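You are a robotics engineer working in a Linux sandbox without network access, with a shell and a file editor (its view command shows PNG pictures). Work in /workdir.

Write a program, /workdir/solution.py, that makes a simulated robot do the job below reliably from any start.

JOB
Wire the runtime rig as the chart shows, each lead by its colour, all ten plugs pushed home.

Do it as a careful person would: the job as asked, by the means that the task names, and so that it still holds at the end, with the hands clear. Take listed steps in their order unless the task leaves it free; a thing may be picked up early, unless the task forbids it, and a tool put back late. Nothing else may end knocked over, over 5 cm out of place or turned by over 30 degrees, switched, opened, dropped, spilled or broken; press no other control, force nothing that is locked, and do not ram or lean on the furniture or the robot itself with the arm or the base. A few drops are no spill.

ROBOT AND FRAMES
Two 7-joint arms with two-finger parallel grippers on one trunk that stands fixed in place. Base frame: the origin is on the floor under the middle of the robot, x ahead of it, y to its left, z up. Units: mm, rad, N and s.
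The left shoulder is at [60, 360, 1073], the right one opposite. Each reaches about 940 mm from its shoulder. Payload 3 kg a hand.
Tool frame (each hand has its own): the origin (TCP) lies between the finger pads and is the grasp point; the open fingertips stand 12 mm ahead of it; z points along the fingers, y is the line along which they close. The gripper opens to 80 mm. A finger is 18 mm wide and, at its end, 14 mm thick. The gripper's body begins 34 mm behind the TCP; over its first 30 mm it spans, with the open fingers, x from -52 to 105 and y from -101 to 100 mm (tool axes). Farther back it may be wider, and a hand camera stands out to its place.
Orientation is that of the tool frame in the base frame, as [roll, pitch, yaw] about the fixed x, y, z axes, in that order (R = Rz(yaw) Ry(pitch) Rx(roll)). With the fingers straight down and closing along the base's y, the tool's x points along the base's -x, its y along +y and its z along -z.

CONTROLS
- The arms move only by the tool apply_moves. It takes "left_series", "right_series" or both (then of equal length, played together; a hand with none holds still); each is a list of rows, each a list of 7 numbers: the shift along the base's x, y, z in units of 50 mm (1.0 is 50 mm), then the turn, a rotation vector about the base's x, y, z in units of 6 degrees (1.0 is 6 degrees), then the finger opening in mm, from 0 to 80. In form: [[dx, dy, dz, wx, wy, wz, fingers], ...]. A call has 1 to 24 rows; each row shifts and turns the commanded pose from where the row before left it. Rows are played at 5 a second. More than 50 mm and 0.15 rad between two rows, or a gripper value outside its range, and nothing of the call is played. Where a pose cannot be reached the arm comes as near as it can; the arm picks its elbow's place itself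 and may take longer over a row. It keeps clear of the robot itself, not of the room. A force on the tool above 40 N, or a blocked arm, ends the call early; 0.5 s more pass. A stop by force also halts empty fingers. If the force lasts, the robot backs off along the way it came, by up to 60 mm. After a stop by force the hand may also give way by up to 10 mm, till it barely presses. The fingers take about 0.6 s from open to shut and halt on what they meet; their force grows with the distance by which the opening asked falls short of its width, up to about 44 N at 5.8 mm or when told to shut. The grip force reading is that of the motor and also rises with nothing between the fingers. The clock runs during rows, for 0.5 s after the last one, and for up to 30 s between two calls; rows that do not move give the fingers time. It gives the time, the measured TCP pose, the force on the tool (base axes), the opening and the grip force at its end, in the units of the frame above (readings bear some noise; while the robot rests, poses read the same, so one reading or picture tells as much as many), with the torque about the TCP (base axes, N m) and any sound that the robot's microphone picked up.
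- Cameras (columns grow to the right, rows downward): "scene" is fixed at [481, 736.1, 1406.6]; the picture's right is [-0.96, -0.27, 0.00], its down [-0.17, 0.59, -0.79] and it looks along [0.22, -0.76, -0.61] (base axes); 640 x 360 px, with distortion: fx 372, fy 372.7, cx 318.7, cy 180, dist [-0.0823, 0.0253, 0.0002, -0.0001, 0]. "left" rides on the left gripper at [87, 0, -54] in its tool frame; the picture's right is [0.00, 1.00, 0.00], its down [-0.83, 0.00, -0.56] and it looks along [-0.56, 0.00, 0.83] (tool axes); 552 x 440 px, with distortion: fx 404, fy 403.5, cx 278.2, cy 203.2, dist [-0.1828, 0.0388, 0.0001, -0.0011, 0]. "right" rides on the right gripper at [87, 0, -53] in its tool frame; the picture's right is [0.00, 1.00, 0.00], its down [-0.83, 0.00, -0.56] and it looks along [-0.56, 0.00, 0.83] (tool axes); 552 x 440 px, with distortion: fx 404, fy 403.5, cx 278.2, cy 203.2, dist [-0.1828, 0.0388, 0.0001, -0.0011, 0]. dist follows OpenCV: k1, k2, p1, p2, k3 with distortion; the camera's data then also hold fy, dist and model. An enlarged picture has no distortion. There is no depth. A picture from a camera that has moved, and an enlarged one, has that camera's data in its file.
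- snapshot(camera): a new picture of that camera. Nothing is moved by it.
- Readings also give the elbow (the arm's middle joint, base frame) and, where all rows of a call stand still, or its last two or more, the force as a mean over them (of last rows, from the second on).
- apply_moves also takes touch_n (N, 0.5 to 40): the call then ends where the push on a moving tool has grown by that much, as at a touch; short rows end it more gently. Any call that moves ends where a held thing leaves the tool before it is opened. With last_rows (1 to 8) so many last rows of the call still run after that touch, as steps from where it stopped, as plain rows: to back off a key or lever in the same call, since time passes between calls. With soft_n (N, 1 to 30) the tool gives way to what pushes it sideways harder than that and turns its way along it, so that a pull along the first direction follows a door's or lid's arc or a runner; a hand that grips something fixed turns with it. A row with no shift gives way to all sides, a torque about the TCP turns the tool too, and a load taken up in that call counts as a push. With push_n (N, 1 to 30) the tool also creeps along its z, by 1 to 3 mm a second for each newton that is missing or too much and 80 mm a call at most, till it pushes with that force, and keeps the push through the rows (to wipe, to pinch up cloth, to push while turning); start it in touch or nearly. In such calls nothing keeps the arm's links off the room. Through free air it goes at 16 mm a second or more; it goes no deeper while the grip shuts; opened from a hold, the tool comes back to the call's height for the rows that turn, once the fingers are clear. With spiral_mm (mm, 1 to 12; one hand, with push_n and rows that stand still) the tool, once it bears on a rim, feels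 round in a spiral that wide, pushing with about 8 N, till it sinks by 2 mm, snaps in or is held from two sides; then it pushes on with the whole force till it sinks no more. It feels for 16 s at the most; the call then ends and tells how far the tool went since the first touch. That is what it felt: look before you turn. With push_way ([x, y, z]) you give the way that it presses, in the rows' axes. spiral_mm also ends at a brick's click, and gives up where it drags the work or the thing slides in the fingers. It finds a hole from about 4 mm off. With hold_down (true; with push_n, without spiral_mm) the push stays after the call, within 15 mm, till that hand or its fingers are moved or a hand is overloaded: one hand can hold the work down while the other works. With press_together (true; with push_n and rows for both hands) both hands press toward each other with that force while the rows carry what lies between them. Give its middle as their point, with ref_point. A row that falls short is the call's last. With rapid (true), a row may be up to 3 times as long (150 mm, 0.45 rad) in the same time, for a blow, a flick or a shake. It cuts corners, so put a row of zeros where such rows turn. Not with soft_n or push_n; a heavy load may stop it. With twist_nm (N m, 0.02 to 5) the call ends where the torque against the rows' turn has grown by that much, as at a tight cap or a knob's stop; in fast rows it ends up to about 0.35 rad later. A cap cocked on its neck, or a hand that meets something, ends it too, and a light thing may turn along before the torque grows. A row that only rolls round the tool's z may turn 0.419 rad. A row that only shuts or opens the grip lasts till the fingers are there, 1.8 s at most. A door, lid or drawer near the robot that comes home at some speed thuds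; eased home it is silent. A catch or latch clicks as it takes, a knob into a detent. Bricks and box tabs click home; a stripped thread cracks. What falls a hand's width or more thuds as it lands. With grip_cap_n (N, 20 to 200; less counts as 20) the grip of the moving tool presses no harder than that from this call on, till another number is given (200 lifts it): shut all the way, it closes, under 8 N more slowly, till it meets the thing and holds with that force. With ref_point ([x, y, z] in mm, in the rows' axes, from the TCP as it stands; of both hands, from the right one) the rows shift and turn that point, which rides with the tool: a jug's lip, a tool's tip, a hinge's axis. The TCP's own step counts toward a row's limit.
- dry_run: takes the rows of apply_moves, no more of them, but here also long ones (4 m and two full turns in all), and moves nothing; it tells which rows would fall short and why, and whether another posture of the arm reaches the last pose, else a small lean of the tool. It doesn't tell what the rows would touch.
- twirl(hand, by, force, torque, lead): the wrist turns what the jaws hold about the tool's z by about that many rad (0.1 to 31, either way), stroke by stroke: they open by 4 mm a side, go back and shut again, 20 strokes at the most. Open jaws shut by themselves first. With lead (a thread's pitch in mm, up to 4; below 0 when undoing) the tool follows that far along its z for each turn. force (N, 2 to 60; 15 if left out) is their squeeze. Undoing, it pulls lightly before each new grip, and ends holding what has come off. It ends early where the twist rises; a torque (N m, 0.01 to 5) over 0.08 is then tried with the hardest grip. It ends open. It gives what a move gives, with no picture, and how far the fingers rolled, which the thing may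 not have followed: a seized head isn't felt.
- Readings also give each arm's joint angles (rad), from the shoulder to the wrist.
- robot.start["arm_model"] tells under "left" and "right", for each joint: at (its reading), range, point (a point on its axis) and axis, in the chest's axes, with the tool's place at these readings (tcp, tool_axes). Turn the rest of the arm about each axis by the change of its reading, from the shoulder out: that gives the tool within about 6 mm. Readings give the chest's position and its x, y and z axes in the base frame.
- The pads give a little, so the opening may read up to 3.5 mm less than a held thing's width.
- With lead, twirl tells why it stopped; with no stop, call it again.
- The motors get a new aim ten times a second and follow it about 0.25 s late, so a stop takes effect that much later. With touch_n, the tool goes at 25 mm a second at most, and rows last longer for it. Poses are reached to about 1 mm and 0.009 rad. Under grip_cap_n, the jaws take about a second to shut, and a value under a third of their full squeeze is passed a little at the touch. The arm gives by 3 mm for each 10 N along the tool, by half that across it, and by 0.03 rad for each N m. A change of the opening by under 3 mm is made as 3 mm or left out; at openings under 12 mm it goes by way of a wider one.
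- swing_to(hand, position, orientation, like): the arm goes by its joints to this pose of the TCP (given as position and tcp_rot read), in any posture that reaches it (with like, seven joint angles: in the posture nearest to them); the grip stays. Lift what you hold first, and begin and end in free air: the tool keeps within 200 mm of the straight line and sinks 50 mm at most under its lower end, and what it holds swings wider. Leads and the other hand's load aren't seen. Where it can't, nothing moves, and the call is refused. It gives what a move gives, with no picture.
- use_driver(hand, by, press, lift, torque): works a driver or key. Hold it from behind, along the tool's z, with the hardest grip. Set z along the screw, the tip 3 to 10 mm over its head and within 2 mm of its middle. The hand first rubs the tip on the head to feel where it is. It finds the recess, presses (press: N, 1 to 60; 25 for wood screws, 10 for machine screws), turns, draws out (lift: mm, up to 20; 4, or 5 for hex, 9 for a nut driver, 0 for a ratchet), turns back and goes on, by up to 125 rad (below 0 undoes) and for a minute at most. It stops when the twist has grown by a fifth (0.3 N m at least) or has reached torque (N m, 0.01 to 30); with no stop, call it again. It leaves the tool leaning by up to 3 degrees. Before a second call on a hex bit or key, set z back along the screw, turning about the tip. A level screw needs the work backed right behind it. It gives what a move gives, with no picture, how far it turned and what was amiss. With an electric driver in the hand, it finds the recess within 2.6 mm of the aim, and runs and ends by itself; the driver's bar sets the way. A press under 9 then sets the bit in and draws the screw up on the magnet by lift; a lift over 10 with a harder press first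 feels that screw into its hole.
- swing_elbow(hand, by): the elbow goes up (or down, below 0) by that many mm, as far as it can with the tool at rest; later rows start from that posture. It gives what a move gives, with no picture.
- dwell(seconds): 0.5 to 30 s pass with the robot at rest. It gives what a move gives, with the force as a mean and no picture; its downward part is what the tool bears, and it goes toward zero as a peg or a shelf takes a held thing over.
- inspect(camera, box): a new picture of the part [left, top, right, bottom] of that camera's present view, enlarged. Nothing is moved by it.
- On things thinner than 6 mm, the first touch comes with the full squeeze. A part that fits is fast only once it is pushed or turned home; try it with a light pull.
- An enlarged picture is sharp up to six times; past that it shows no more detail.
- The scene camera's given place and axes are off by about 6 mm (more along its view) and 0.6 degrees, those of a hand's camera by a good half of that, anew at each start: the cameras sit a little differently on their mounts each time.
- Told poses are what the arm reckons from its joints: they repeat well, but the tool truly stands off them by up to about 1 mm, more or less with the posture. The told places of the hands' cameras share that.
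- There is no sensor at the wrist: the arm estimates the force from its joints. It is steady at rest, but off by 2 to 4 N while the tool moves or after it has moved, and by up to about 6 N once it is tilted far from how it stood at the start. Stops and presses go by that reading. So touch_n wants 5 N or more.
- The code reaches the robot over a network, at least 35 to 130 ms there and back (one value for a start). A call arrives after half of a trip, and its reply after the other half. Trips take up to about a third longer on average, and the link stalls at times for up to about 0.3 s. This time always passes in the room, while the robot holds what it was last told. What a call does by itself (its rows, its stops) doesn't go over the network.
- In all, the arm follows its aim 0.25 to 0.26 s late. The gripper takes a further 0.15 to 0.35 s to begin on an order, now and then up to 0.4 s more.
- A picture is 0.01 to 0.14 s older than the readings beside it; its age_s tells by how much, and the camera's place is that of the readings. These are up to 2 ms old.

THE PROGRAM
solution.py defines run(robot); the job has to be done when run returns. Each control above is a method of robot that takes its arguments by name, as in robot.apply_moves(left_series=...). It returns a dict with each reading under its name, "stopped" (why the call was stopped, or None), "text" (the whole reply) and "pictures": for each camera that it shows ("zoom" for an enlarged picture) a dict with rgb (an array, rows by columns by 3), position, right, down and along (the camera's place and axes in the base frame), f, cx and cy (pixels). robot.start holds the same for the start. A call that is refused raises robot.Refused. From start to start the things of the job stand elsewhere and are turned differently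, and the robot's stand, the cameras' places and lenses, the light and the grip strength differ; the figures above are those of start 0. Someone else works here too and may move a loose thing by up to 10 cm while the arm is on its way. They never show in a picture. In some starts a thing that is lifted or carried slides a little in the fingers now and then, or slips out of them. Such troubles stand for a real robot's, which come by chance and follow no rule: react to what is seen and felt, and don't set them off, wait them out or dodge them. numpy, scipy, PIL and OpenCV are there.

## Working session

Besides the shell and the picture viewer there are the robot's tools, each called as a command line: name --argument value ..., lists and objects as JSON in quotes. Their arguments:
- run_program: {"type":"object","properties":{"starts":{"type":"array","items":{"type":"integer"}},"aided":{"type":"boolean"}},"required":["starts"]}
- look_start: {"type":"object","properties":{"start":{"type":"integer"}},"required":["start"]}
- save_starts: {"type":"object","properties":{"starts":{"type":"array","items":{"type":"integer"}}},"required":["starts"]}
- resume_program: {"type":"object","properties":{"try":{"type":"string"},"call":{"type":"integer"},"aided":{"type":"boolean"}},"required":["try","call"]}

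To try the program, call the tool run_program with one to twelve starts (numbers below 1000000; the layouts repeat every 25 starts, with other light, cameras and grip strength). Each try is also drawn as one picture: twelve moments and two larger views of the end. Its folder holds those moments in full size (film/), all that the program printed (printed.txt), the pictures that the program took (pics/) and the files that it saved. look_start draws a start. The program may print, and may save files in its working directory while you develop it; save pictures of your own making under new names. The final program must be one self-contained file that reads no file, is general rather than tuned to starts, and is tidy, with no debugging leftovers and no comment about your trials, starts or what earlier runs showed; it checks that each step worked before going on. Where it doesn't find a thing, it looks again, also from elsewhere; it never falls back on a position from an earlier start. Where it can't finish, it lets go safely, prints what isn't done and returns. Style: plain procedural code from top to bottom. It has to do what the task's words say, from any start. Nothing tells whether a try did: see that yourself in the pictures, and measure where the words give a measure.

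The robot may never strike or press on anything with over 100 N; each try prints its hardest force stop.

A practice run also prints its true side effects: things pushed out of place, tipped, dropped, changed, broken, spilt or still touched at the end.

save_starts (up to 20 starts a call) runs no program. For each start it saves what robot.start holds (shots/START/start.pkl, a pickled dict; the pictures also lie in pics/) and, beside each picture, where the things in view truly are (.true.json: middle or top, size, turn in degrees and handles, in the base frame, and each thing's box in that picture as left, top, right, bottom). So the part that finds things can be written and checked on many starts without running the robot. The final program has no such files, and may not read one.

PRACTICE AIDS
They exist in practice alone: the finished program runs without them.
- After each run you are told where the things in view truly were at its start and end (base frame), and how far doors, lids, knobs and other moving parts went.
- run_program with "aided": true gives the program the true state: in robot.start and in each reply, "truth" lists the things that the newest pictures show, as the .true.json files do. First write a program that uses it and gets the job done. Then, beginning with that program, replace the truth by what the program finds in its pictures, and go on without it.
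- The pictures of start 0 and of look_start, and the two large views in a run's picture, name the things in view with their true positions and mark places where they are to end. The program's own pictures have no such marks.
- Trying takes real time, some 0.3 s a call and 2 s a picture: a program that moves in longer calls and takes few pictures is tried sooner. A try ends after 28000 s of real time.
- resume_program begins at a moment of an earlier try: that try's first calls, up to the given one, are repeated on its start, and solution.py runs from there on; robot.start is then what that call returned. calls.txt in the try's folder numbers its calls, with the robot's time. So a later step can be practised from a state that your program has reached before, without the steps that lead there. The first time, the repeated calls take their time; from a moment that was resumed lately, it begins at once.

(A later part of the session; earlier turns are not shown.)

```bash
cd /workdir && ls && wc -l src/*.py && cat build.sh && cat foot/dev.py && cat lg.sh rg.sh
```

```text
__pycache__
build.sh
cam.py
dev.py
ed.py
foot
kin.py
km.py
lg.sh
lib0.py
mm.py
mont.py
pics
ps.py
rg.sh
runs
shots
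solution.py
src
st.py
start0
t1.py
t10.py
t11.py
t12.py
t2.py
t3.py
t4.py
t5.py
t6.py
t7.py
t8.py
t9.py
t_cal.py
t_cal2.py
t_col.py
t_face.py
t_face2.py
t_kin.py
t_kin2.py
t_kin3.py
t_map.py
t_plug.py
tmp
   71 src/0_head.py
   60 src/a_kin.py
  144 src/b_arm.py
   63 src/b_cam.py
  161 src/c_box.py
  141 src/d_plug.py
  137 src/e_survey.py
  342 src/f_grip.py
  150 src/g_insert.py
  134 src/h_main.py
 1403 total
#!/bin/bash
# build.sh [footer]: concatenate src/*.py (+ a development footer) into solution.py
cd /workdir; cat src/*.py > solution.py; if [ -n "$1" ]; then cat "$@" >> solution.py; fi; python3 -m py_compile solution.py; wc -l solution.py


# ---- development aids
import pickle as _pk, copy as _cp, os as _os
np.set_printoptions(precision=1, suppress=True, linewidth=250)
_D = dict(truth=[], kept=[], log=open("log.txt", "w"), calls=0, cells={})
def log(*a):
    print(f"[{_D['calls']}]", *[str(x).replace("array","").replace("np.float64","").replace("  "," ") for x in a], file=_D["log"], flush=True)
def show(x):
    if isinstance(x, list): return [np.r_[p["pose"] * [1, 1, 57.3], 100 * p["likeness"]].round(1).tolist() for p in x]
    return x and {k: v if isinstance(v, (str, tuple)) and k != "aim" else v[0].round().tolist() if k == "aim" else round(float(v), 2) for k, v in x.items() if k not in ("pose", "thickness")}
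def _slim(cell): return _cp.deepcopy({k: v for k, v in cell.items() if k not in ("robot", "now")})
def keep(tag, **k):
    if k.get("view") is None: return
    if "cell" in k: k["cell"] = _slim(k["cell"])
    k["view"] = dict(k["view"], rgb=cv2.imencode(".png", k["view"]["rgb"])[1])
    _D["kept"].append(dict(k, tag=tag, truth=_D["truth"], call=_D["calls"]))
def checkpoint(cell): _D["cells"][_D["calls"]] = _slim(cell); log("-- checkpoint")
def restore(cell):
    if RESUME is None: return cell
    cells = _pk.load(open(f"/workdir/runs/{RESUME[0]}/cells.pkl", "rb")); _D["calls"] = RESUME[1]
    return dict(cell, **cells[RESUME[1]])
def true_plugs(colour, raw=False):
    T = [t for t in _D["truth"] if t["name"] == colour + " plug"]
    if raw:
        return [np.r_[t["centre"], (t["yaw"] + 270) % 360 - 180, t["tilt"]] for t in T]
    return [np.r_[np.array(t["centre"]) + heading(np.radians(t["yaw"] + 90)) * (6 - PLUGS[colour][2] / 2), (t["yaw"] + 270) % 360 - 180, t["tilt"] - 90].round().astype(int).tolist() for t in T]
def true_box(name):
    return [np.r_[(np.array(t["centre"]) - heading(np.radians(t["yaw"] + 90)) * t["size"][1] / 2)[:2], t["yaw"] + 90] for t in _D["truth"]
            if t["name"] == dict(supply="bench supply", driver="driver box", sphere="light sphere", logger="runtime logger")[name]]
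class _Spy:
    def __init__(s, r): s._r = r; s.start = r.start; s.Refused = r.Refused
    def __getattr__(s, n):
        def f(**k):
            r = getattr(s._r, n)(**k)
            _D["calls"] += 1
            if r.get("pictures"): _D["truth"] = r.get("truth") or []
            if r.get("stopped") and "touch_n" not in k and "spiral_mm" not in k: log("!! STOP", n, r["stopped"][:120])
            for l in r["text"].split("\n"):
                if l.startswith("heard") and l != "heard: snap": log("!!", l)
            return r
        return f
_run = run
def run(robot):
    try:
        _run(_Spy(robot))
    finally:
        _pk.dump(_D["kept"], open("kept.pkl", "wb")); _pk.dump(_D["cells"], open("cells.pkl", "wb"))
RESUME = None
#!/bin/bash
# lg.sh RUN : condensed log
grep -E "MISS|SHIFT|SWEEP|BACKED|NO SNAP|LOST|!!|not near|travel|PLUGGED|PRESS|BOX S|spiral|foreign [1-9]" runs/$1/log.txt | sed -E "s/'thickness': \([^)]*\), //; s/'//g" | cut -c1-${2:-170}
#!/bin/bash
# rg.sh RUN FROM TO [width]: log lines of these calls
awk -v a=$2 -v b=$3 '{n=substr($1,2)+0} n>=a && n<=b' runs/$1/log.txt | grep -v checkpoint | sed -E "s/'thickness': \([^)]*\), //; s/'//g; s/False//g" | cut -c1-${4:-150}
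```

```bash
cd /workdir && cat src/0_head.py src/a_kin.py src/b_arm.py src/b_cam.py
```

```text
"""Wire the runtime rig as its chart shows: five leads, ten plugs, each pushed home."""
import cv2
import numpy as np
from scipy.optimize import least_squares, minimize
from scipy.spatial.transform import Rotation

# Lengths are in mm, angles in rad, forces in N.
UP = np.array([0.0, 0.0, 1.0])
TABLE_Z = 740.0
SOCKET_Z = TABLE_Z + 42.0

# The chart: each lead's two sockets, the left one first.
WIRING = {
    "red": (("supply", "OUT +"), ("driver", "IN +")),
    "black": (("supply", "OUT -"), ("driver", "IN -")),
    "yellow": (("driver", "LED OUT"), ("sphere", "LED")),
    "green": (("sphere", "LUX"), ("logger", "CH 1")),
    "white": (("sphere", "TEMP"), ("logger", "CH 2")),
}

# Instruments: size (width, depth, height), colours, the title's width, and for each socket
# its place to the right of the face's middle, its kind and its label's width.
BOXES = {
    "supply": dict(size=(125, 170, 110), paint=(100, 103, 110), ink=(190, 190, 185), title=86, display=True,
                   sockets={"OUT -": (-28, "black", 37), "OUT +": (28, "red", 40)}),
    "driver": dict(size=(165, 120, 95), paint=(50, 50, 51), ink=(190, 190, 185), title=95, display=False,
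                   sockets={"IN +": (-54, "red", 26), "IN -": (0, "black", 22), "LED OUT": (54, "barrel", 42)}),
    "sphere": dict(size=(165, 160, 95), paint=(180, 180, 175), ink=(15, 15, 15), title=113, display=False,
                   sockets={"LED": (-54, "barrel", 28), "LUX": (0, "jack", 28), "TEMP": (54, "jack", 39)}),
    "logger": dict(size=(125, 120, 110), paint=(30, 62, 125), ink=(190, 190, 185), title=66, display=True,
                   sockets={"CH 1": (-28, "jack", 31), "CH 2": (28, "jack", 31)}),
}
# Sockets as rings from the outside in: (radius, colour).
SOCKET_RINGS = {
    "red": ((9.5, (150, 50, 45)), (3.15, (130, 130, 130)), (2.55, (45, 45, 45))),
    "black": ((9.5, (45, 45, 45)), (3.15, (130, 130, 130)), (2.55, (45, 45, 45))),
    "barrel": ((9.5, (140, 140, 140)), (3.4, (45, 45, 45))),
    "jack": ((9.5, (140, 140, 140)), (2.4, (45, 45, 45))),
}

# Plugs: a round body with a tapered boot behind it; (body radius, pin radius, pin length).
BODY = 30.0
BOOT = 12.0
PLUGS = {"red": (6.0, 2.0, 14.0), "black": (6.0, 2.0, 14.0), "yellow": (6.0, 2.75, 8.0),
         "green": (5.5, 1.75, 12.0), "white": (5.5, 1.75, 12.0)}
# Colours as the logarithm of their ratio to the bench top's colour.
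TINTS = {"red": (0.15, -0.8, -0.9), "black": (-0.92, -0.92, -0.92), "yellow": (0.32, 0.13, -0.98),
         "green": (-0.85, -0.1, -0.6), "white": (0.28, 0.28, 0.27),
         "bench": (0.0, 0.0, 0.0), "shadow": (-0.35, -0.35, -0.35)}

HANDS = {"left": ("supply", "driver"), "right": ("sphere", "logger")}
PLUG_LIKENESS = 0.52
CLEAR_LIKENESS = 0.63
FACE_LIKENESS = 0.75
SOCKET_LIKENESS = 0.65
SEATED_LIKENESS = 0.6
OPENING = 26.0
HOVER = 55.0
CARRY_Z = 815.0
STAND_OFF = 40.0
CABLE_REACH = 250.0
SHIFT_COST = 10.0
LANE = (115.0, 32.0)
BOX_SLIDE = 42.0
TILT = np.radians(44)
EASY_POSTURE = np.array([-0.4, 0.9, 0.8, 2.05, -1.9, 0.65, -1.35])
DOME_RADIUS = 60.0
ARM_RADIUS = 85.0
WALL_BEYOND_LOGGER = 285.0


# ---------------------------------------------------------------- geometry and arm postures

def turn(axis, angle):
    x, y, z = axis
    k = np.array([[0, -z, y], [z, 0, -x], [-y, x, 0]])
    return np.eye(3) + np.sin(angle) * k + (1 - np.cos(angle)) * k @ k


def heading(yaw):
    return np.array([np.cos(yaw), np.sin(yaw), 0.0])


def wrap(angle):
    return (angle + np.pi) % (2 * np.pi) - np.pi


def grip_axes(yaw, tilt=TILT, roll=0.0):
    """Tool axes with the fingers leaning forward by tilt and the camera on the far side."""
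    return turn(UP, yaw) @ turn([1, 0, 0], roll) @ turn([0, 1, 0], -tilt) @ np.diag([1.0, -1.0, -1.0])


def arm_chain(cell, hand, q):
    """Tool position and axes, and the joints' points and axes, at the joint angles q."""
    model = cell["arms"][hand]
    rot, shift = np.eye(3), cell["chest"].copy()
    points, axes = np.zeros((7, 3)), np.zeros((7, 3))
    for i in range(7):
        points[i] = rot @ model["point"][i] + shift
        axes[i] = rot @ model["axis"][i]
        rot = rot @ turn(model["axis"][i], q[i] - model["at"][i])
        shift = points[i] - rot @ model["point"][i]
    return rot @ model["tcp"] + shift, rot @ model["tool_axes"].T, points, axes


def posture(cell, hand, pos, rot):
    """Joint angles for a tool pose that keep off the joint limits and the wall, or None."""
    low, high = cell["arms"][hand]["range"].T
    q = EASY_POSTURE.copy()
    for _ in range(60):
        at, axes_now, points, axes = arm_chain(cell, hand, q)
        miss = np.r_[(pos - at) / 300, Rotation.from_matrix(rot @ axes_now.T).as_rotvec()]
        jacobian = np.vstack([np.cross(axes, at - points).T / 300, axes.T])
        under, over = np.exp(np.minimum((low - q) / 0.15, 1)), np.exp(np.minimum((q - high) / 0.15, 1))
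        slope = 0.02 * (q - EASY_POSTURE) + 2 * (over - under)
        curve = np.diag(0.05 + 2 * (under + over) / 0.15)
        gaps = points[:, 1] - cell["wall"] - ARM_RADIUS
        for joint in (3, 5, 6):
            lever = np.zeros(7)
            lever[:joint] = np.cross(axes[:joint], points[joint] - points[:joint])[:, 1] / 15
            weight = 0.3 * np.exp(min(-gaps[joint] / 15, 1))
            slope -= weight * lever
            curve += weight * np.outer(lever, lever)
        step = np.linalg.solve(curve + 1e4 * jacobian.T @ jacobian, 1e4 * jacobian.T @ miss - slope)
        q += step * min(1.0, 0.25 / max(np.abs(step).max(), 1e-9))
        if np.abs(step).max() < 5e-3:
            break
    fit = np.abs(miss).max() < 0.01 and np.minimum(q - low, high - q).min() > 0.1 and gaps[3:].min() > 0
    return q if fit else None


# ---------------------------------------------------------------- moving and looking

def tool_pose(cell, hand):
    now = cell["now"]
    return np.array(now[hand + "_position"]), Rotation.from_euler("xyz", now[hand + "_tcp_rot"]).as_matrix()


def arrived(cell, hand, pos, rot):
    at, axes = tool_pose(cell, hand)
    return np.linalg.norm(at - pos) < 4 and Rotation.from_matrix(rot @ axes.T).magnitude() < 0.04


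def glide(cell, hand, pos, rot, opening, stride=25.0, rest=0, **options):
    """Move the tool along a straight line; tells whether it got there."""
    start, axes = cell["aim"][hand]
    shift, spin = pos - start, Rotation.from_matrix(rot @ axes.T).as_rotvec()
    count = int(np.clip(np.ceil(max(np.linalg.norm(shift) / stride, np.linalg.norm(spin) / 0.07)), 1, 24 - rest))
    rows = [[*(shift / count / 50), *(np.degrees(spin) / count / 6), opening]] * count
    rows += [[0] * 6 + [opening]] * rest
    cell["now"] = cell["robot"].apply_moves(**{hand + "_series": rows}, **options)
    cell["aim"][hand] = tool_pose(cell, hand) if cell["now"]["stopped"] else (pos, rot)
    return not cell["now"]["stopped"] and arrived(cell, hand, pos, rot)


def corners(origin, axes, xs, ys, zs):
    return origin + np.stack(np.meshgrid(xs, ys, zs), axis=-1).reshape(-1, 3) @ axes.T


def hand_points(opening):
    """Points that fill the fingers, the gripper's body and its camera, in the tool frame."""
    half = opening / 2
    parts = [((-20, 20), (-101, 101), (-60, -34)), ((-30, 30), (-101, 101), (-95, -62)),
             ((-54, -30), (-18, 18), (-84, -47)), ((80, 104), (-14, 14), (-66, -54)), ((90, 113), (-14, 14), (-84, -68)),
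             ((-40, 40), (-40, 40), (-200, -200))]
    for side in (-1, 1):
        parts += [((-9, 9), (side * half, side * (half + 14)), (-6, 12)),
                  ((-9, 9), (side * (half + 3), side * (half + 20)), (-13, -13)),
                  ((-10, 10), (side * (half + 8), side * (half + 27)), (-34, -20))]
    return np.vstack([corners(0, np.eye(3), *[np.linspace(a, b, int(abs(b - a) / 13) + 2) for a, b in part])
                      for part in parts])


def solids(cell):
    """The instruments and the plugs in their sockets, as (origin, axes, low corner, high corner)."""
    found = []
    for name, pose in cell["boxes"].items():
        width, depth, height = BOXES[name]["size"]
        found.append((face_frame(pose)[0], turn(UP, pose[2]), (0, -width / 2, 0), (depth, width / 2, height)))
    for name, label in cell["plugged"]:
        pose = cell["boxes"][name]
        found.append((socket_point(pose, name, label), turn(UP, pose[2]), (-BODY - BOOT - 10, -6, -6), (0, 6, 6)))
    return found


def clearance(cell, points):
    """The least distance from these points to an instrument, a plug in its socket or the wall."""
    least = points[:, 1].min() - cell["wall"]
    for origin, axes, low, high in solids(cell):
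        local = (points - origin) @ axes
        least = min(least, np.linalg.norm(local - np.clip(local, low, high), axis=1).min())
    if "sphere" in cell["boxes"]:
        pose = cell["boxes"]["sphere"]
        dome = face_frame(pose)[0] + heading(pose[2]) * BOXES["sphere"]["size"][1] / 2 + UP * BOXES["sphere"]["size"][2]
        least = min(least, np.linalg.norm(points - dome, axis=1).min() - DOME_RADIUS)
    return least


def swing_is_clear(cell, hand, q_from, q_to, shape):
    """Whether the hand keeps off everything while the joints go from one posture to the other."""
    gaps = []
    for share in np.linspace(0, 1, 12):
        pos, rot = arm_chain(cell, hand, q_from + share * (q_to - q_from))[:2]
        points = pos + shape @ rot.T
        gaps.append(min(clearance(cell, points), points[:, 2].min() - TABLE_Z - 6))
    return min(gaps) >= min(12, gaps[0] - 1, gaps[-1] - 1)


def travel(cell, hand, pos, rot, load=()):
    """Swing the arm through free air to a pose, over the top where the straight way is not clear."""
    shape = np.vstack([hand_points(cell["now"][hand + "_gripper_width"]), *load])
    here, axes = tool_pose(cell, hand)
    for height in (0, 830, 860) if len(load) else (0, 830, 860, 900, 980):
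        route = [(np.r_[p[:2], height], r) for p, r in ((here, axes), (pos, rot)) if p[2] < height - 5] + [(pos, rot)]
        postures = [np.array(cell["now"][hand + "_joint angles"])] + [posture(cell, hand, *stop) for stop in route]
        if all(q is not None for q in postures) and all(
                swing_is_clear(cell, hand, a, b, shape) for a, b in zip(postures, postures[1:])):
            break
    else:
        log("travel: no route", hand, pos)  #D
        return False
    for (place, axes), q in zip(route, postures[1:]):
        try:
            cell["now"] = cell["robot"].swing_to(hand=hand, position=list(place), like=list(q),
                                                 orientation=list(Rotation.from_matrix(axes).as_euler("xyz")))
        except cell["robot"].Refused as refusal:
            log("travel refused", hand, place, refusal)  #D
            return False
        cell["aim"][hand] = tool_pose(cell, hand) if cell["now"]["stopped"] else (place, axes)
        if cell["now"]["stopped"] or not arrived(cell, hand, place, axes):
            log("travel failed", hand, place, tool_pose(cell, hand)[0], cell["now"]["stopped"])  #D
            return False
    return True


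def set_fingers(cell, hand, opening):
    glide(cell, hand, *cell["aim"][hand], opening, rest=2)
    return cell["now"][hand + "_gripper_width"]


def park(cell, hand):
    side = 1 if hand == "left" else -1
    place = np.array([520, max(400 * side, cell["wall"] + 200), 1010])
    return np.linalg.norm(tool_pose(cell, hand)[0] - place) < 30 or travel(cell, hand, place, grip_axes(0.3 * side, 0.5))


def make_room(cell, hand):
    """Park the other hand."""
    return park(cell, "right" if hand == "left" else "left")


def look(cell, hand, around=None):
    """A picture from a hand's camera; enlarged to the given points, if any."""
    if around is None:
        picture = cell["robot"].snapshot(camera=hand)["pictures"][hand]
    else:
        pixels = project(around[0], around[1])
        box = np.clip(np.r_[pixels.min(axis=0), pixels.max(axis=0)], 0, np.tile(around[0]["rgb"].shape[1::-1], 2))
        picture = cell["robot"].inspect(camera=hand, box=box.astype(int).tolist())["pictures"]["zoom"]
    return dict(corrected(picture, cell["fix"][hand]), hand=hand, tool=tool_pose(cell, hand),
                opening=cell["now"][hand + "_gripper_width"])


def new_cell(robot):
    """All that the program knows of the robot and the rig."""
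    arms = {hand: {key: np.array(value, float) for key, value in robot.start["arm_model"][hand].items()}
            for hand in HANDS}
    for model in arms.values():
        model["axis"] /= np.linalg.norm(model["axis"], axis=1)[:, None]
    cell = dict(robot=robot, now=robot.start, arms=arms, chest=np.array(robot.start["chest position"]),
                wall=-np.inf, boxes={}, plugged={}, last_seen={}, misses=[], fix={hand: np.zeros(6) for hand in HANDS})
    cell["aim"] = {hand: tool_pose(cell, hand) for hand in HANDS}
    return cell


# ---------------------------------------------------------------- cameras

def corrected(picture, fix):
    """The picture's camera, shifted and turned on its mount by fix (six numbers, in its own axes)."""
    axes = np.stack([picture["right"], picture["down"], picture["along"]], axis=1)
    return dict(picture, origin=picture["position"] + axes @ fix[:3],
                axes=axes @ Rotation.from_rotvec(fix[3:]).as_matrix())


def project(view, points):
    """Pixels of points in the base frame."""
    local = (np.asarray(points, float) - view["origin"]) @ view["axes"]
    depth = np.maximum(local[..., 2], 1.0)
    x, y = local[..., 0] / depth, local[..., 1] / depth
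    if "dist" in view:
        k1, k2, p1, p2, k3 = view["dist"]
        r = np.minimum(x * x + y * y, 1.6)
        scale = 1 + r * (k1 + r * (k2 + r * k3))
        x, y = (x * scale + 2 * p1 * x * y + p2 * (r + 2 * x * x),
                y * scale + p1 * (r + 2 * y * y) + 2 * p2 * x * y)
    return np.stack([view["f"] * x + view["cx"], view.get("fy", view["f"]) * y + view["cy"]], axis=-1)


def shows(view, point):
    pixel = project(view, point)
    return bool((pixel > 0).all() and (pixel < view["rgb"].shape[1::-1]).all())


def sample(view, points):
    """The picture's colours at a grid of points, and which of them it shows."""
    pixels = project(view, points).astype(np.float32)
    rows, columns = view["rgb"].shape[:2]
    seen = (pixels > 0).all(-1) & (pixels[..., 0] < columns - 1) & (pixels[..., 1] < rows - 1)
    colours = cv2.remap(view["rgb"], pixels[..., 0], pixels[..., 1], cv2.INTER_LINEAR,
                        borderMode=cv2.BORDER_REPLICATE)
    return colours.astype(np.float32), seen


def plane_grid(origin, across, down, columns, rows):
    return origin + np.asarray(columns)[None, :, None] * across + np.asarray(rows)[:, None, None] * down


def likeness(image, template):
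    """Correlation of a colour template with the image at every offset, each less its mean colour."""
    rows, columns = template.shape[:2]
    template = template - template.mean(axis=(0, 1))
    product = sum(cv2.matchTemplate(*pair, cv2.TM_CCORR) for pair in zip(cv2.split(image), cv2.split(template)))
    sums, squares = [table[rows:, columns:] - table[:-rows, columns:] - table[rows:, :-columns] + table[:-rows, :-columns]
                     for table in cv2.integral2(image, sdepth=cv2.CV_64F)]
    variance = (squares - sums ** 2 / (rows * columns)).sum(axis=-1)
    return product / np.sqrt(np.maximum(variance, 1e-6) * (template ** 2).sum())


def peak(scores):
    """Row and column of the highest score, to a fraction of a cell, and that score."""
    i, j = np.unravel_index(np.argmax(scores), scores.shape)
    place = [float(i), float(j)]
    for axis, (line, k) in enumerate(((scores[:, j], i), (scores[i], j))):
        if 0 < k < len(line) - 1:
            place[axis] += 0.5 * (line[k + 1] - line[k - 1]) / max(2 * line[k] - line[k - 1] - line[k + 1], 1e-9)
    return place[0], place[1], float(scores[i, j])
```

```bash
cd /workdir && cat src/c_box.py src/d_plug.py src/e_survey.py
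```

```text
# ---------------------------------------------------------------- instruments and sockets
# An instrument's pose is (x, y, yaw): the middle of its face and the way into it.

def face_frame(pose):
    """The foot of the face's middle and the direction to the right along the face."""
    return np.array([pose[0], pose[1], TABLE_Z]), heading(pose[2] - np.pi / 2)


def socket_point(pose, name, label):
    foot, right = face_frame(pose)
    return foot + right * BOXES[name]["sockets"][label][0] + UP * (SOCKET_Z - TABLE_Z)


def face_template(name, columns, heights):
    """How the face looks from straight ahead, with lettering as plain bars."""
    box = BOXES[name]
    u, v = np.meshgrid(columns, heights)
    paint, ink = np.array(box["paint"], np.float32), np.array(box["ink"], np.float32)
    soft = abs(columns[1] - columns[0])
    image = np.tile(paint, u.shape + (1,))

    def draw(inside, colour):
        image[:] += np.clip(inside / soft + 0.5, 0, 1)[..., None] * (np.array(colour, np.float32) - image)

    def bar(middle, width, low, high, colour):
        draw(np.minimum(width / 2 - abs(u - middle), np.minimum(v - low, high - v)), colour)

    lettering = 0.55 * paint + 0.45 * ink
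    bar(0, box["title"], box["size"][2] - 17, box["size"][2] - 6, lettering)
    if box["display"]:
        bar(0, 87, 71.5, 88, (18, 30, 20))
    for place, kind, label_width in box["sockets"].values():
        bar(place, label_width, 55.5, 65.5, lettering)
        for radius, colour in SOCKET_RINGS[kind]:
            draw(radius - np.hypot(u - place, v - (SOCKET_Z - TABLE_Z)), colour)
    return image


def unshaded(image):
    """An image's pattern without its lighting: each column less its mean and its slope."""
    image = np.log(cv2.GaussianBlur(image, (0, 0), 1.0) + 20)
    ramp = np.linspace(-1, 1, len(image), dtype=np.float32)[:, None, None]
    return image - image.mean(axis=0) - ramp * (image * ramp).sum(axis=0) / (ramp ** 2).sum()


def find_faces(view, names):
    """Search a picture for the instruments' faces; gives the poses of those that it shows."""
    heights = np.arange(106, 20, -2.0)
    columns = np.arange(-340, 340, 2.0)
    spans = {n: np.arange(-BOXES[n]["size"][0] / 2 + 3, BOXES[n]["size"][0] / 2 - 2, 2.0) for n in names}
    rows = {n: heights < BOXES[n]["size"][2] - 3 for n in names}
    templates = {n: unshaded(face_template(n, spans[n], heights[rows[n]])) for n in names}
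    best = {n: (0.0, None) for n in names}
    for yaw in np.radians(np.arange(-24, 25, 8)):
        for x in np.arange(560, 920, 3.0):
            foot, right = face_frame((x, view["origin"][1], yaw))
            strip, seen = sample(view, plane_grid(foot, right, UP, columns, heights))
            for n in names:
                width = len(spans[n])
                scores = likeness(unshaded(strip[rows[n]]), templates[n])[0]
                scores *= seen[-1, :1 - width] & seen[-1, width - 1:]
                k = int(np.argmax(scores))
                if scores[k] > best[n][0]:
                    middle = foot + right * (columns[k] - spans[n][0])
                    best[n] = (float(scores[k]), np.array([middle[0], middle[1], yaw]))

    def face_patch(trial, n):
        foot, right = face_frame(trial * [1, 1, 0.02])
        return sample(view, plane_grid(foot, right, UP, spans[n], heights[rows[n]]))[0]

    def unlikeness(trial, n):
        return -likeness(unshaded(face_patch(trial, n)), templates[n])[0, 0]

    faces = {}
    for n, (score, pose) in best.items():
        if score > 0:
            first = pose / [1, 1, 0.02]
            fit = minimize(unlikeness, first, args=(n,), method="Nelder-Mead",
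                           options=dict(initial_simplex=first + 2 * np.eye(4, 3), xatol=0.1, fatol=1e-3))
            tint = np.log((np.median(face_patch(fit.x, n), axis=(0, 1)) + 5) / np.add(BOXES[n]["paint"], 5))
            log("face", n, -fit.fun, tint)  #D
            if -fit.fun > FACE_LIKENESS and np.ptp(tint) < 0.7:
                faces[n] = fit.x * [1, 1, 0.02]
    return faces


def find_socket(view, pose, name, label, reach):
    """A socket's middle, sought within reach of where the pose puts it, or None."""
    place, kind, _ = BOXES[name]["sockets"][label]
    disc_shows = np.linalg.norm(np.subtract(SOCKET_RINGS[kind][0][1], BOXES[name]["paint"])) > 30
    step, half, rise = 0.25, 11.0 if disc_shows else 6.0, 5.0
    span, columns, rows = [np.arange(-half - more, half + more + step / 2, step) for more in (0, reach, rise)]
    template = cv2.GaussianBlur(face_template(name, place + span, SOCKET_Z - TABLE_Z - span), (0, 0), 1.5)
    right = face_frame(pose)[1]
    best, point = SOCKET_LIKENESS, None
    for depth in np.arange(-reach, reach + 0.1, 3.0):
        middle = socket_point(pose, name, label) + heading(pose[2]) * depth
        patch, seen = sample(view, plane_grid(middle, right, -UP, columns, rows))
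        scores = likeness(cv2.GaussianBlur(patch, (0, 0), 1.0), template)
        row, column, score = peak(scores)
        i, j = int(row), int(column)
        if score > best and 0 < i < scores.shape[0] - 1 and 0 < j < scores.shape[1] - 1 \
                and seen[i:i + len(span), j:j + len(span)].all():
            ray = middle + right * (column * step - reach) - UP * (row * step - rise) - view["origin"]
            best, point = score, view["origin"] + ray * (SOCKET_Z - view["origin"][2]) / ray[2]
    return point


def face_yaw(view, pose, name):
    """An instrument's yaw, from the direction in which its foot makes the sharpest line on the bench."""
    half = BOXES[name]["size"][0] / 2 - 8
    span, depths = np.arange(-half, half), np.arange(-14, 14, 0.25)
    yaws, sharpness = pose[2] + np.radians(np.arange(-6, 6.1, 0.25)), []
    for yaw in yaws:
        foot, right = face_frame((pose[0], pose[1], yaw))
        strip, seen = sample(view, plane_grid(foot, right, heading(yaw), span, depths))
        steps = np.diff(np.log(strip + 5), axis=0)[:, seen.all(axis=0)]
        sharpness.append((steps.mean(axis=1) ** 2).sum() if steps.shape[1] > 40 else 0.0)
    index = int(np.argmax(sharpness))
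    return yaws[index] if 0 < index < len(yaws) - 1 else pose[2]


def sight_sockets(cell, view, name, reach):
    """The open sockets of an instrument that a picture shows: {label: point}."""
    pose = cell["boxes"][name]
    points = {label: find_socket(view, pose, name, label, reach) for label in BOXES[name]["sockets"]
              if (name, label) not in cell["plugged"] and shows(view, socket_point(pose, name, label))}
    return {label: point for label, point in points.items() if point is not None}


def follow_box(cell, view, name):
    """Bring an instrument's pose up to date, as pushes make it slide; gives the sockets seen."""
    points = sight_sockets(cell, view, name, 18)
    if points:
        pose = cell["boxes"][name]
        pose = np.r_[pose[:2], face_yaw(view, pose, name)]
        shift = np.median([point - socket_point(pose, name, label) for label, point in points.items()], axis=0)
        cell["boxes"][name] = pose + shift * [1, 1, 0]
    return points


def calibrate(cell, sightings):
    """Fit the instruments' poses and the cameras' mounts to sightings of sockets; gives the misfits."""
    first = np.concatenate([cell["boxes"][name] for name in BOXES] + [np.zeros(6) for _ in HANDS])
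    spread = np.array([15, 15, 0.03] * len(BOXES) + [4, 4, 7, 0.008, 0.008, 0.008] * len(HANDS))

    def unpack(values):
        poses, fixes = np.split(values, [3 * len(BOXES)])
        return dict(zip(BOXES, poses.reshape(-1, 3))), dict(zip(HANDS, fixes.reshape(-1, 6)))

    def misfit(steps):
        poses, fixes = unpack(first + steps * spread)
        return np.concatenate([project(corrected(s["view"], fixes[s["view"]["hand"]]),
                                       socket_point(poses[s["name"]], s["name"], s["label"])) - s["pixel"]
                               for s in sightings] + [0.7 * steps])

    fit = least_squares(misfit, np.zeros(len(first)), loss="soft_l1", f_scale=1.5)
    cell["boxes"], cell["fix"] = unpack(first + fit.x * spread)
    return np.abs(fit.fun[:2 * len(sightings)]).reshape(-1, 2).max(axis=1)


# ---------------------------------------------------------------- loose plugs
# A plug's pose is (x, y, yaw): the middle of its body and the way its pin points.

def hidden(cell, view, points):
    """Which points the fingers, the instruments or the plugs in them hide from a hand's camera."""
    blocks = [(origin, axes, np.array(low) - 1.5, np.array(high) + 1.5) for origin, axes, low, high in solids(cell)]
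    half = view["opening"] / 2
    for side in (-1, 1):
        blocks += [(*view["tool"], (-10, side * (half + inner), near), (10, side * (half + outer), far))
                   for inner, outer, near, far in ((-1, 16, -7, 13), (2, 25, -17, -7), (6, 34, -28, -17))]
    covered = np.zeros(points.shape[:-1], bool)
    for origin, axes, low, high in blocks:
        start, rays = (view["origin"] - origin) @ axes, (points - view["origin"]) @ axes + 1e-9
        crossings = (low - start) / rays, (high - start) / rays
        enter, leave = np.minimum(*crossings).max(axis=-1), np.maximum(*crossings).min(axis=-1)
        covered |= np.maximum(enter, 0) < np.minimum(leave, 1)
    return covered


def bench_map(cell, view):
    """The bench from above, a cell a millimetre: how much each cell looks like each tint.

    Under "leads" white and black count only at crisp edges, which patches of light and shadow lack.
    """
    height = view["origin"][2] - TABLE_Z
    steps = np.arange(-int(0.85 * height), int(0.85 * height) + 1)
    corner = np.r_[view["origin"][:2].round() + steps[0], TABLE_Z + 6]
    grid = plane_grid(corner, heading(0), heading(np.pi / 2), steps - steps[0], steps - steps[0])
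    colours, seen = sample(view, grid)
    seen[seen] = ~hidden(cell, view, grid[seen])
    crisp = cv2.dilate(cv2.morphologyEx(np.log(colours.mean(-1) + 2), cv2.MORPH_GRADIENT, np.ones((3, 3))), np.ones((3, 3)))
    greyish = seen & (colours[..., 0] < 1.4 * colours[..., 2])
    usual = np.median(colours[greyish], axis=0) if greyish.any() else np.full(3, 128.0)
    colours[~seen] = usual
    near, wide = [cv2.medianBlur(colours.astype(np.uint8), size) + 2.0 for size in (45, 91)]
    tint = np.log((colours + 2) / np.where(near.mean(-1, keepdims=True) > 0.8 * wide.mean(-1, keepdims=True), near, 0.8 * wide))
    unusual = np.log(wide / (usual + 2))
    beyond = cv2.dilate(((np.ptp(unusual, axis=-1) > 0.25) | (unusual.mean(-1) < -0.6)).astype(np.uint8), np.ones((9, 9)))
    weights = {}
    for name, typical in TINTS.items():
        off = tint - np.array(typical, np.float32)
        brighter = off.mean(-1)
        colourful = np.ptp(typical) > 0.5
        distance = ((off - brighter[..., None]) ** 2).sum(-1) + (0.3 if colourful else 1.5) * brighter ** 2
        weights[name] = np.exp(-np.minimum(distance / 0.04, 60))
    total = sum(weights.values())
    layers = {name: (weight / total * seen).astype(np.float32) for name, weight in weights.items()}
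    layers["black"] *= np.clip(tint.mean(-1) / TINTS["black"][0], 0, 1)
    leads = dict(layers, white=layers["white"] * np.clip(crisp / 0.1 - 1.4, 0, 1),
                 black=layers["black"] * np.clip(crisp / 0.2 - 1.6, 0, 1))
    return dict(layers, leads=leads, corner=corner[:2], doubt=np.where(seen, 0.12 * beyond, 0.7).astype(np.float32))


def map_values(bench, layer, points):
    cells = (points[..., :2] - bench["corner"]).astype(np.float32)
    return cv2.remap(layer, cells[..., 0], cells[..., 1], cv2.INTER_LINEAR)


def plug_outline(colour, along, across):
    """How far inside a plug's outline these places lie, reckoned from the middle of its body."""
    behind = -BODY / 2 - along
    body = np.minimum(BODY / 2 - abs(along), PLUGS[colour][0] - abs(across))
    tail = np.minimum(np.interp(behind, (0, BOOT), (3.7, 2.2)) - abs(across), BODY / 2 - along)
    return np.maximum(body, tail)


def plug_weights(colour, along, across):
    """Weights that sum a tint's layer to 1 over a plug, and to less over anything longer or thinner."""
    depth = plug_outline(colour, along, across)
    weights = np.clip(2 * depth, -1, 1) * (depth > -4) * (along > -BODY / 2 - BOOT - 8)
    weights *= np.where((abs(along) > BODY / 2) & (depth < 0) & (abs(across) > 2), 2.5, 1.0)
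    weights *= np.where((abs(across) < 2) & (depth > 0), 0.5, 1.0)
    return (weights / weights[weights > 0].sum()).astype(np.float32)


def plug_grid(pose, along, across):
    return plane_grid(np.r_[pose[:2], 0], heading(pose[2]), heading(pose[2] + np.pi / 2), along, across)


def distinct(plugs):
    """The plugs, the clearest first, without those that repeat a clearer one."""
    kept = []
    for plug in sorted(plugs, key=lambda found: -found["likeness"]):
        if all(np.linalg.norm(plug["pose"][:2] - other["pose"][:2]) > 9 for other in kept):
            kept.append(plug)
    return kept


def find_plugs(bench, colour):
    """Poses of the loose plugs of a colour, the clearest first."""
    others = sum(bench[name] for name in WIRING if name not in (colour, "black"))
    cables = cv2.morphologyEx(others, cv2.MORPH_TOPHAT, cv2.getStructuringElement(cv2.MORPH_ELLIPSE, (9, 9)))
    layers = bench[colour] + 0.7 * cables, np.maximum(bench[colour], bench["doubt"])
    coarse = [cv2.blur(layer, (3, 3))[::2, ::2] for layer in layers]
    x, y = np.meshgrid(np.arange(-38.0, 39), np.arange(-38.0, 39))
    yaws, scores = np.radians(np.arange(0, 360, 12)), []
    for yaw in yaws:
        weights = plug_weights(colour, x * np.cos(yaw) + y * np.sin(yaw), y * np.cos(yaw) - x * np.sin(yaw))
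        weights = 4 * cv2.blur(weights, (2, 2))[::2, ::2]
        scores.append(cv2.filter2D(coarse[0], -1, weights.clip(0)) + cv2.filter2D(coarse[1], -1, weights.clip(None, 0)))
    best, best_yaw = np.max(scores, axis=0), yaws[np.argmax(scores, axis=0)]
    along, across = np.arange(-36, 20, 0.5), np.arange(-10, 10.1, 0.5)
    weights = plug_weights(colour, *np.meshgrid(along, across))

    def unlikeness(trial):
        points = plug_grid(trial * [1, 1, 0.05], along, across)
        return -(weights * np.where(weights > 0, *[map_values(bench, layer, points) for layer in layers])).sum()

    plugs = []
    for _ in range(5):
        row, column = np.unravel_index(np.argmax(best), best.shape)
        if best[row, column] < 0.65 * PLUG_LIKENESS:
            break
        cv2.circle(best, (int(column), int(row)), 6, 0, -1)
        starts = [np.r_[bench["corner"] + (2 * column, 2 * row), (best_yaw[row, column] + flip) / 0.05]
                  for flip in (0, np.pi)]
        fits = [minimize(unlikeness, first, method="Nelder-Mead",
                         options=dict(initial_simplex=first + np.eye(4, 3), xatol=0.1, fatol=1e-3)) for first in starts]
        fit, reverse = sorted(fits, key=lambda found: found.fun)
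        if -fit.fun > PLUG_LIKENESS and reverse.fun - fit.fun > 0.08:
            plugs.append(dict(colour=colour, pose=np.r_[fit.x[:2], wrap(fit.x[2] * 0.05)], likeness=-fit.fun))
    return distinct(plugs)


def cable_course(plug):
    """Poses along the cable behind a plug, 5 mm apart, each turned toward the plug."""
    layer = cv2.GaussianBlur(plug["bench"]["leads"][plug["colour"]], (0, 0), 1.0)
    yaw = plug["pose"][2]
    place = plug["pose"][:2] - heading(yaw)[:2] * (BODY / 2 + BOOT)
    bends, course = np.radians(np.arange(-36, 37, 3)), []
    while len(course) < 22:
        ways = np.stack([np.cos(yaw + bends), np.sin(yaw + bends)], axis=1)
        support = map_values(plug["bench"], layer, place - ways[:, None] * np.arange(2.0, 13)[:, None]).mean(axis=1)
        best = np.argmax(support - 0.1 * abs(bends))
        if support[best] < 0.25:
            break
        place, yaw = place - 5 * ways[best], yaw + bends[best]
        course.append(np.r_[place, yaw])
    return course


# ---------------------------------------------------------------- survey

def overview(cell, hand, y, nearer=0.0):
    """Bring a hand high over the bench at y and take a picture."""
    face = min(cell["boxes"].values(), key=lambda pose: abs(pose[1] - y))
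    place = np.array([face[0] - 210 + nearer, max(y, cell["wall"] + 230), 950])
    if make_room(cell, hand) and travel(cell, hand, place, grip_axes(0.1 if hand == "left" else -0.1)):
        return look(cell, hand)
    return None


def survey(cell):
    """Find the four instruments, and from their sockets how the hands' cameras really sit."""
    views = []
    for hand, names in HANDS.items():
        side = 1 if hand == "left" else -1
        axes = turn([0, 1, 0], -0.25) @ np.diag([-1.0, 1.0, -1.0])
        for x, y in ((500, 190), (560, 270), (560, 130), (460, 300), (620, 200)):
            missing = [name for name in names if name not in cell["boxes"]]
            if missing and glide(cell, hand, np.array([x, side * y - 25.0, 1030]), axes, 80, stride=40):
                views.append(look(cell, hand))
                cell["boxes"].update(find_faces(views[-1], missing))
    if len(cell["boxes"]) < len(BOXES):
        return False
    cell["wall"] = cell["boxes"]["logger"][1] - WALL_BEYOND_LOGGER
    for hand in ("right", "left"):
        views += [overview(cell, hand, cell["boxes"][name][1], nearer=25) for name in HANDS[hand]]
    views = [view for view in views if view is not None]
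    for reach in (18, 6):
        sightings = [dict(view=view, name=name, label=label, pixel=project(view, point)) for view in views
                     for name in BOXES for label, point in sight_sockets(cell, view, name, reach).items()]
        if len(sightings) < 12:
            return False
        misfit = calibrate(cell, sightings)
        views = [corrected(view, cell["fix"][view["hand"]]) for view in views]
    log("calibrated", len(sightings), round(misfit.max(), 2), {n: p * [1, 1, 57.3] for n, p in cell["boxes"].items()})  #D
    for view in views[-4:]:
        bench = bench_map(cell, view)
        for colour in WIRING:
            if colour not in cell["last_seen"] and bench[colour].sum() > 1500:
                plugs = [plug for plug in find_plugs(bench, colour) if plug["likeness"] > CLEAR_LIKENESS]
                if len(plugs) == 2:
                    cell["last_seen"][colour] = np.mean([plug["pose"][1] for plug in plugs])
    return np.median(misfit) < 1.5


def open_sockets(cell, colour):
    return [socket for socket in WIRING[colour] if socket not in cell["plugged"]]


def socket_place(cell, socket):
    return socket_point(cell["boxes"][socket[0]], *socket)


def nearer_hand(y):
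    return "left" if y > 0 else "right"


def check_box(cell, view, name):
    """See that an instrument stands where it did, and search the picture for it if it does not."""
    middle = face_frame(cell["boxes"][name])[0] + UP * 75
    unplugged = any((name, label) not in cell["plugged"] for label in BOXES[name]["sockets"])
    if unplugged and not follow_box(cell, view, name) and shows(view, middle):
        log("BOX SEARCH", name, true_box(name))  #D
        cell["boxes"].update(find_faces(view, [name]))
        follow_box(cell, view, name)


def rig_yaw(cell):
    return float(np.median([pose[2] for pose in cell["boxes"].values()]))


def back_up(cell, name):
    """Ease an instrument back with two fingertips until the riser behind it holds it."""
    pose, yaw = cell["boxes"][name], rig_yaw(cell)
    hand, way, rot, opening = nearer_hand(pose[1]), heading(yaw), grip_axes(yaw), 60.0
    touch = face_frame(pose)[0] + UP * 62 - way * (15 + (opening / 2 + 14) * abs(np.tan(pose[2] - yaw)))
    if not make_room(cell, hand):
        return
    set_fingers(cell, hand, opening)
    if not travel(cell, hand, touch - way * 25, rot) or not glide(cell, hand, touch - way * 2, rot, opening, stride=6):
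        return
    idle, force, slide = np.array(cell["now"][hand + "_force"]), 0.0, 0.0
    while force < 25 and slide < BOX_SLIDE and not cell["now"]["stopped"]:
        glide(cell, hand, cell["aim"][hand][0] + way * 1.6, rot, opening)
        force = (idle - cell["now"][hand + "_force"]) @ way
        slide = (tool_pose(cell, hand)[0] - face_frame(pose)[0]) @ way + 15
        log(f"   back {slide:.1f} F {force:.1f}")  #D
    glide(cell, hand, cell["aim"][hand][0] - way * 30, rot, opening, stride=10)
    cell["boxes"][name] = np.r_[pose[:2] + way[:2] * max(slide, 0), yaw if slide > -2 else pose[2]]
    view = overview(cell, hand, pose[1], nearer=25)
    if view is not None:
        check_box(cell, view, name)
    log("BACKED", name, cell["boxes"][name] * [1, 1, 57.3], true_box(name))  #D


def steady_boxes(cell):
    """Back up the light instruments that stand out of line, as they would slide and turn under a plug."""
    def depth(name):
        return cell["boxes"][name][:2] @ heading(rig_yaw(cell))[:2]

    for name in sorted(("driver", "sphere", "logger"), key=depth):
        if depth(name) < max(map(depth, BOXES)) - 4:
            back_up(cell, name)


def misses_at(cell, place, reach):
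    """How often a grasp within reach of this place has failed."""
    return sum(np.linalg.norm(miss - place[:2]) < reach for miss in cell["misses"])


def seek(cell, colour):
    """Look for a lead's loose plugs: where they were seen last, then along the whole bench."""
    wanted = len(open_sockets(cell, colour))
    first = cell["last_seen"].get(colour, np.mean([socket_place(cell, socket)[1] for socket in WIRING[colour]]))
    right_end, left_end = cell["boxes"]["logger"][1] - 60, cell["boxes"]["supply"][1] + 90
    stands = ((0, 10), (90, 60), (-90, 60), (0, -70), (0, 110), (250, 0), (-250, 0), (420, 0), (-420, 0))
    plugs = []
    for count, (shift, nearer) in enumerate(stands):
        y = float(np.clip(first + shift, right_end, left_end))
        view = overview(cell, nearer_hand(y), y, nearer)
        if view is None:
            continue
        for name, _ in open_sockets(cell, colour):
            check_box(cell, view, name)
        bench = bench_map(cell, view)
        found = [dict(plug, bench=bench, likeness=plug["likeness"] - 0.04 * misses_at(cell, plug["pose"], 16))
                 for plug in find_plugs(bench, colour)]
        plugs = distinct(plugs + found)[:wanted]
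        keep("seek", view=view, colour=colour, cell=cell)  #D
        log("seek", colour, round(y), show(found), "true", true_plugs(colour))  #D
        clear = sum(plug["likeness"] > CLEAR_LIKENESS for plug in plugs)
        if clear == wanted or (clear and count >= 2) or (plugs and count >= 4):
            break
    return plugs
```

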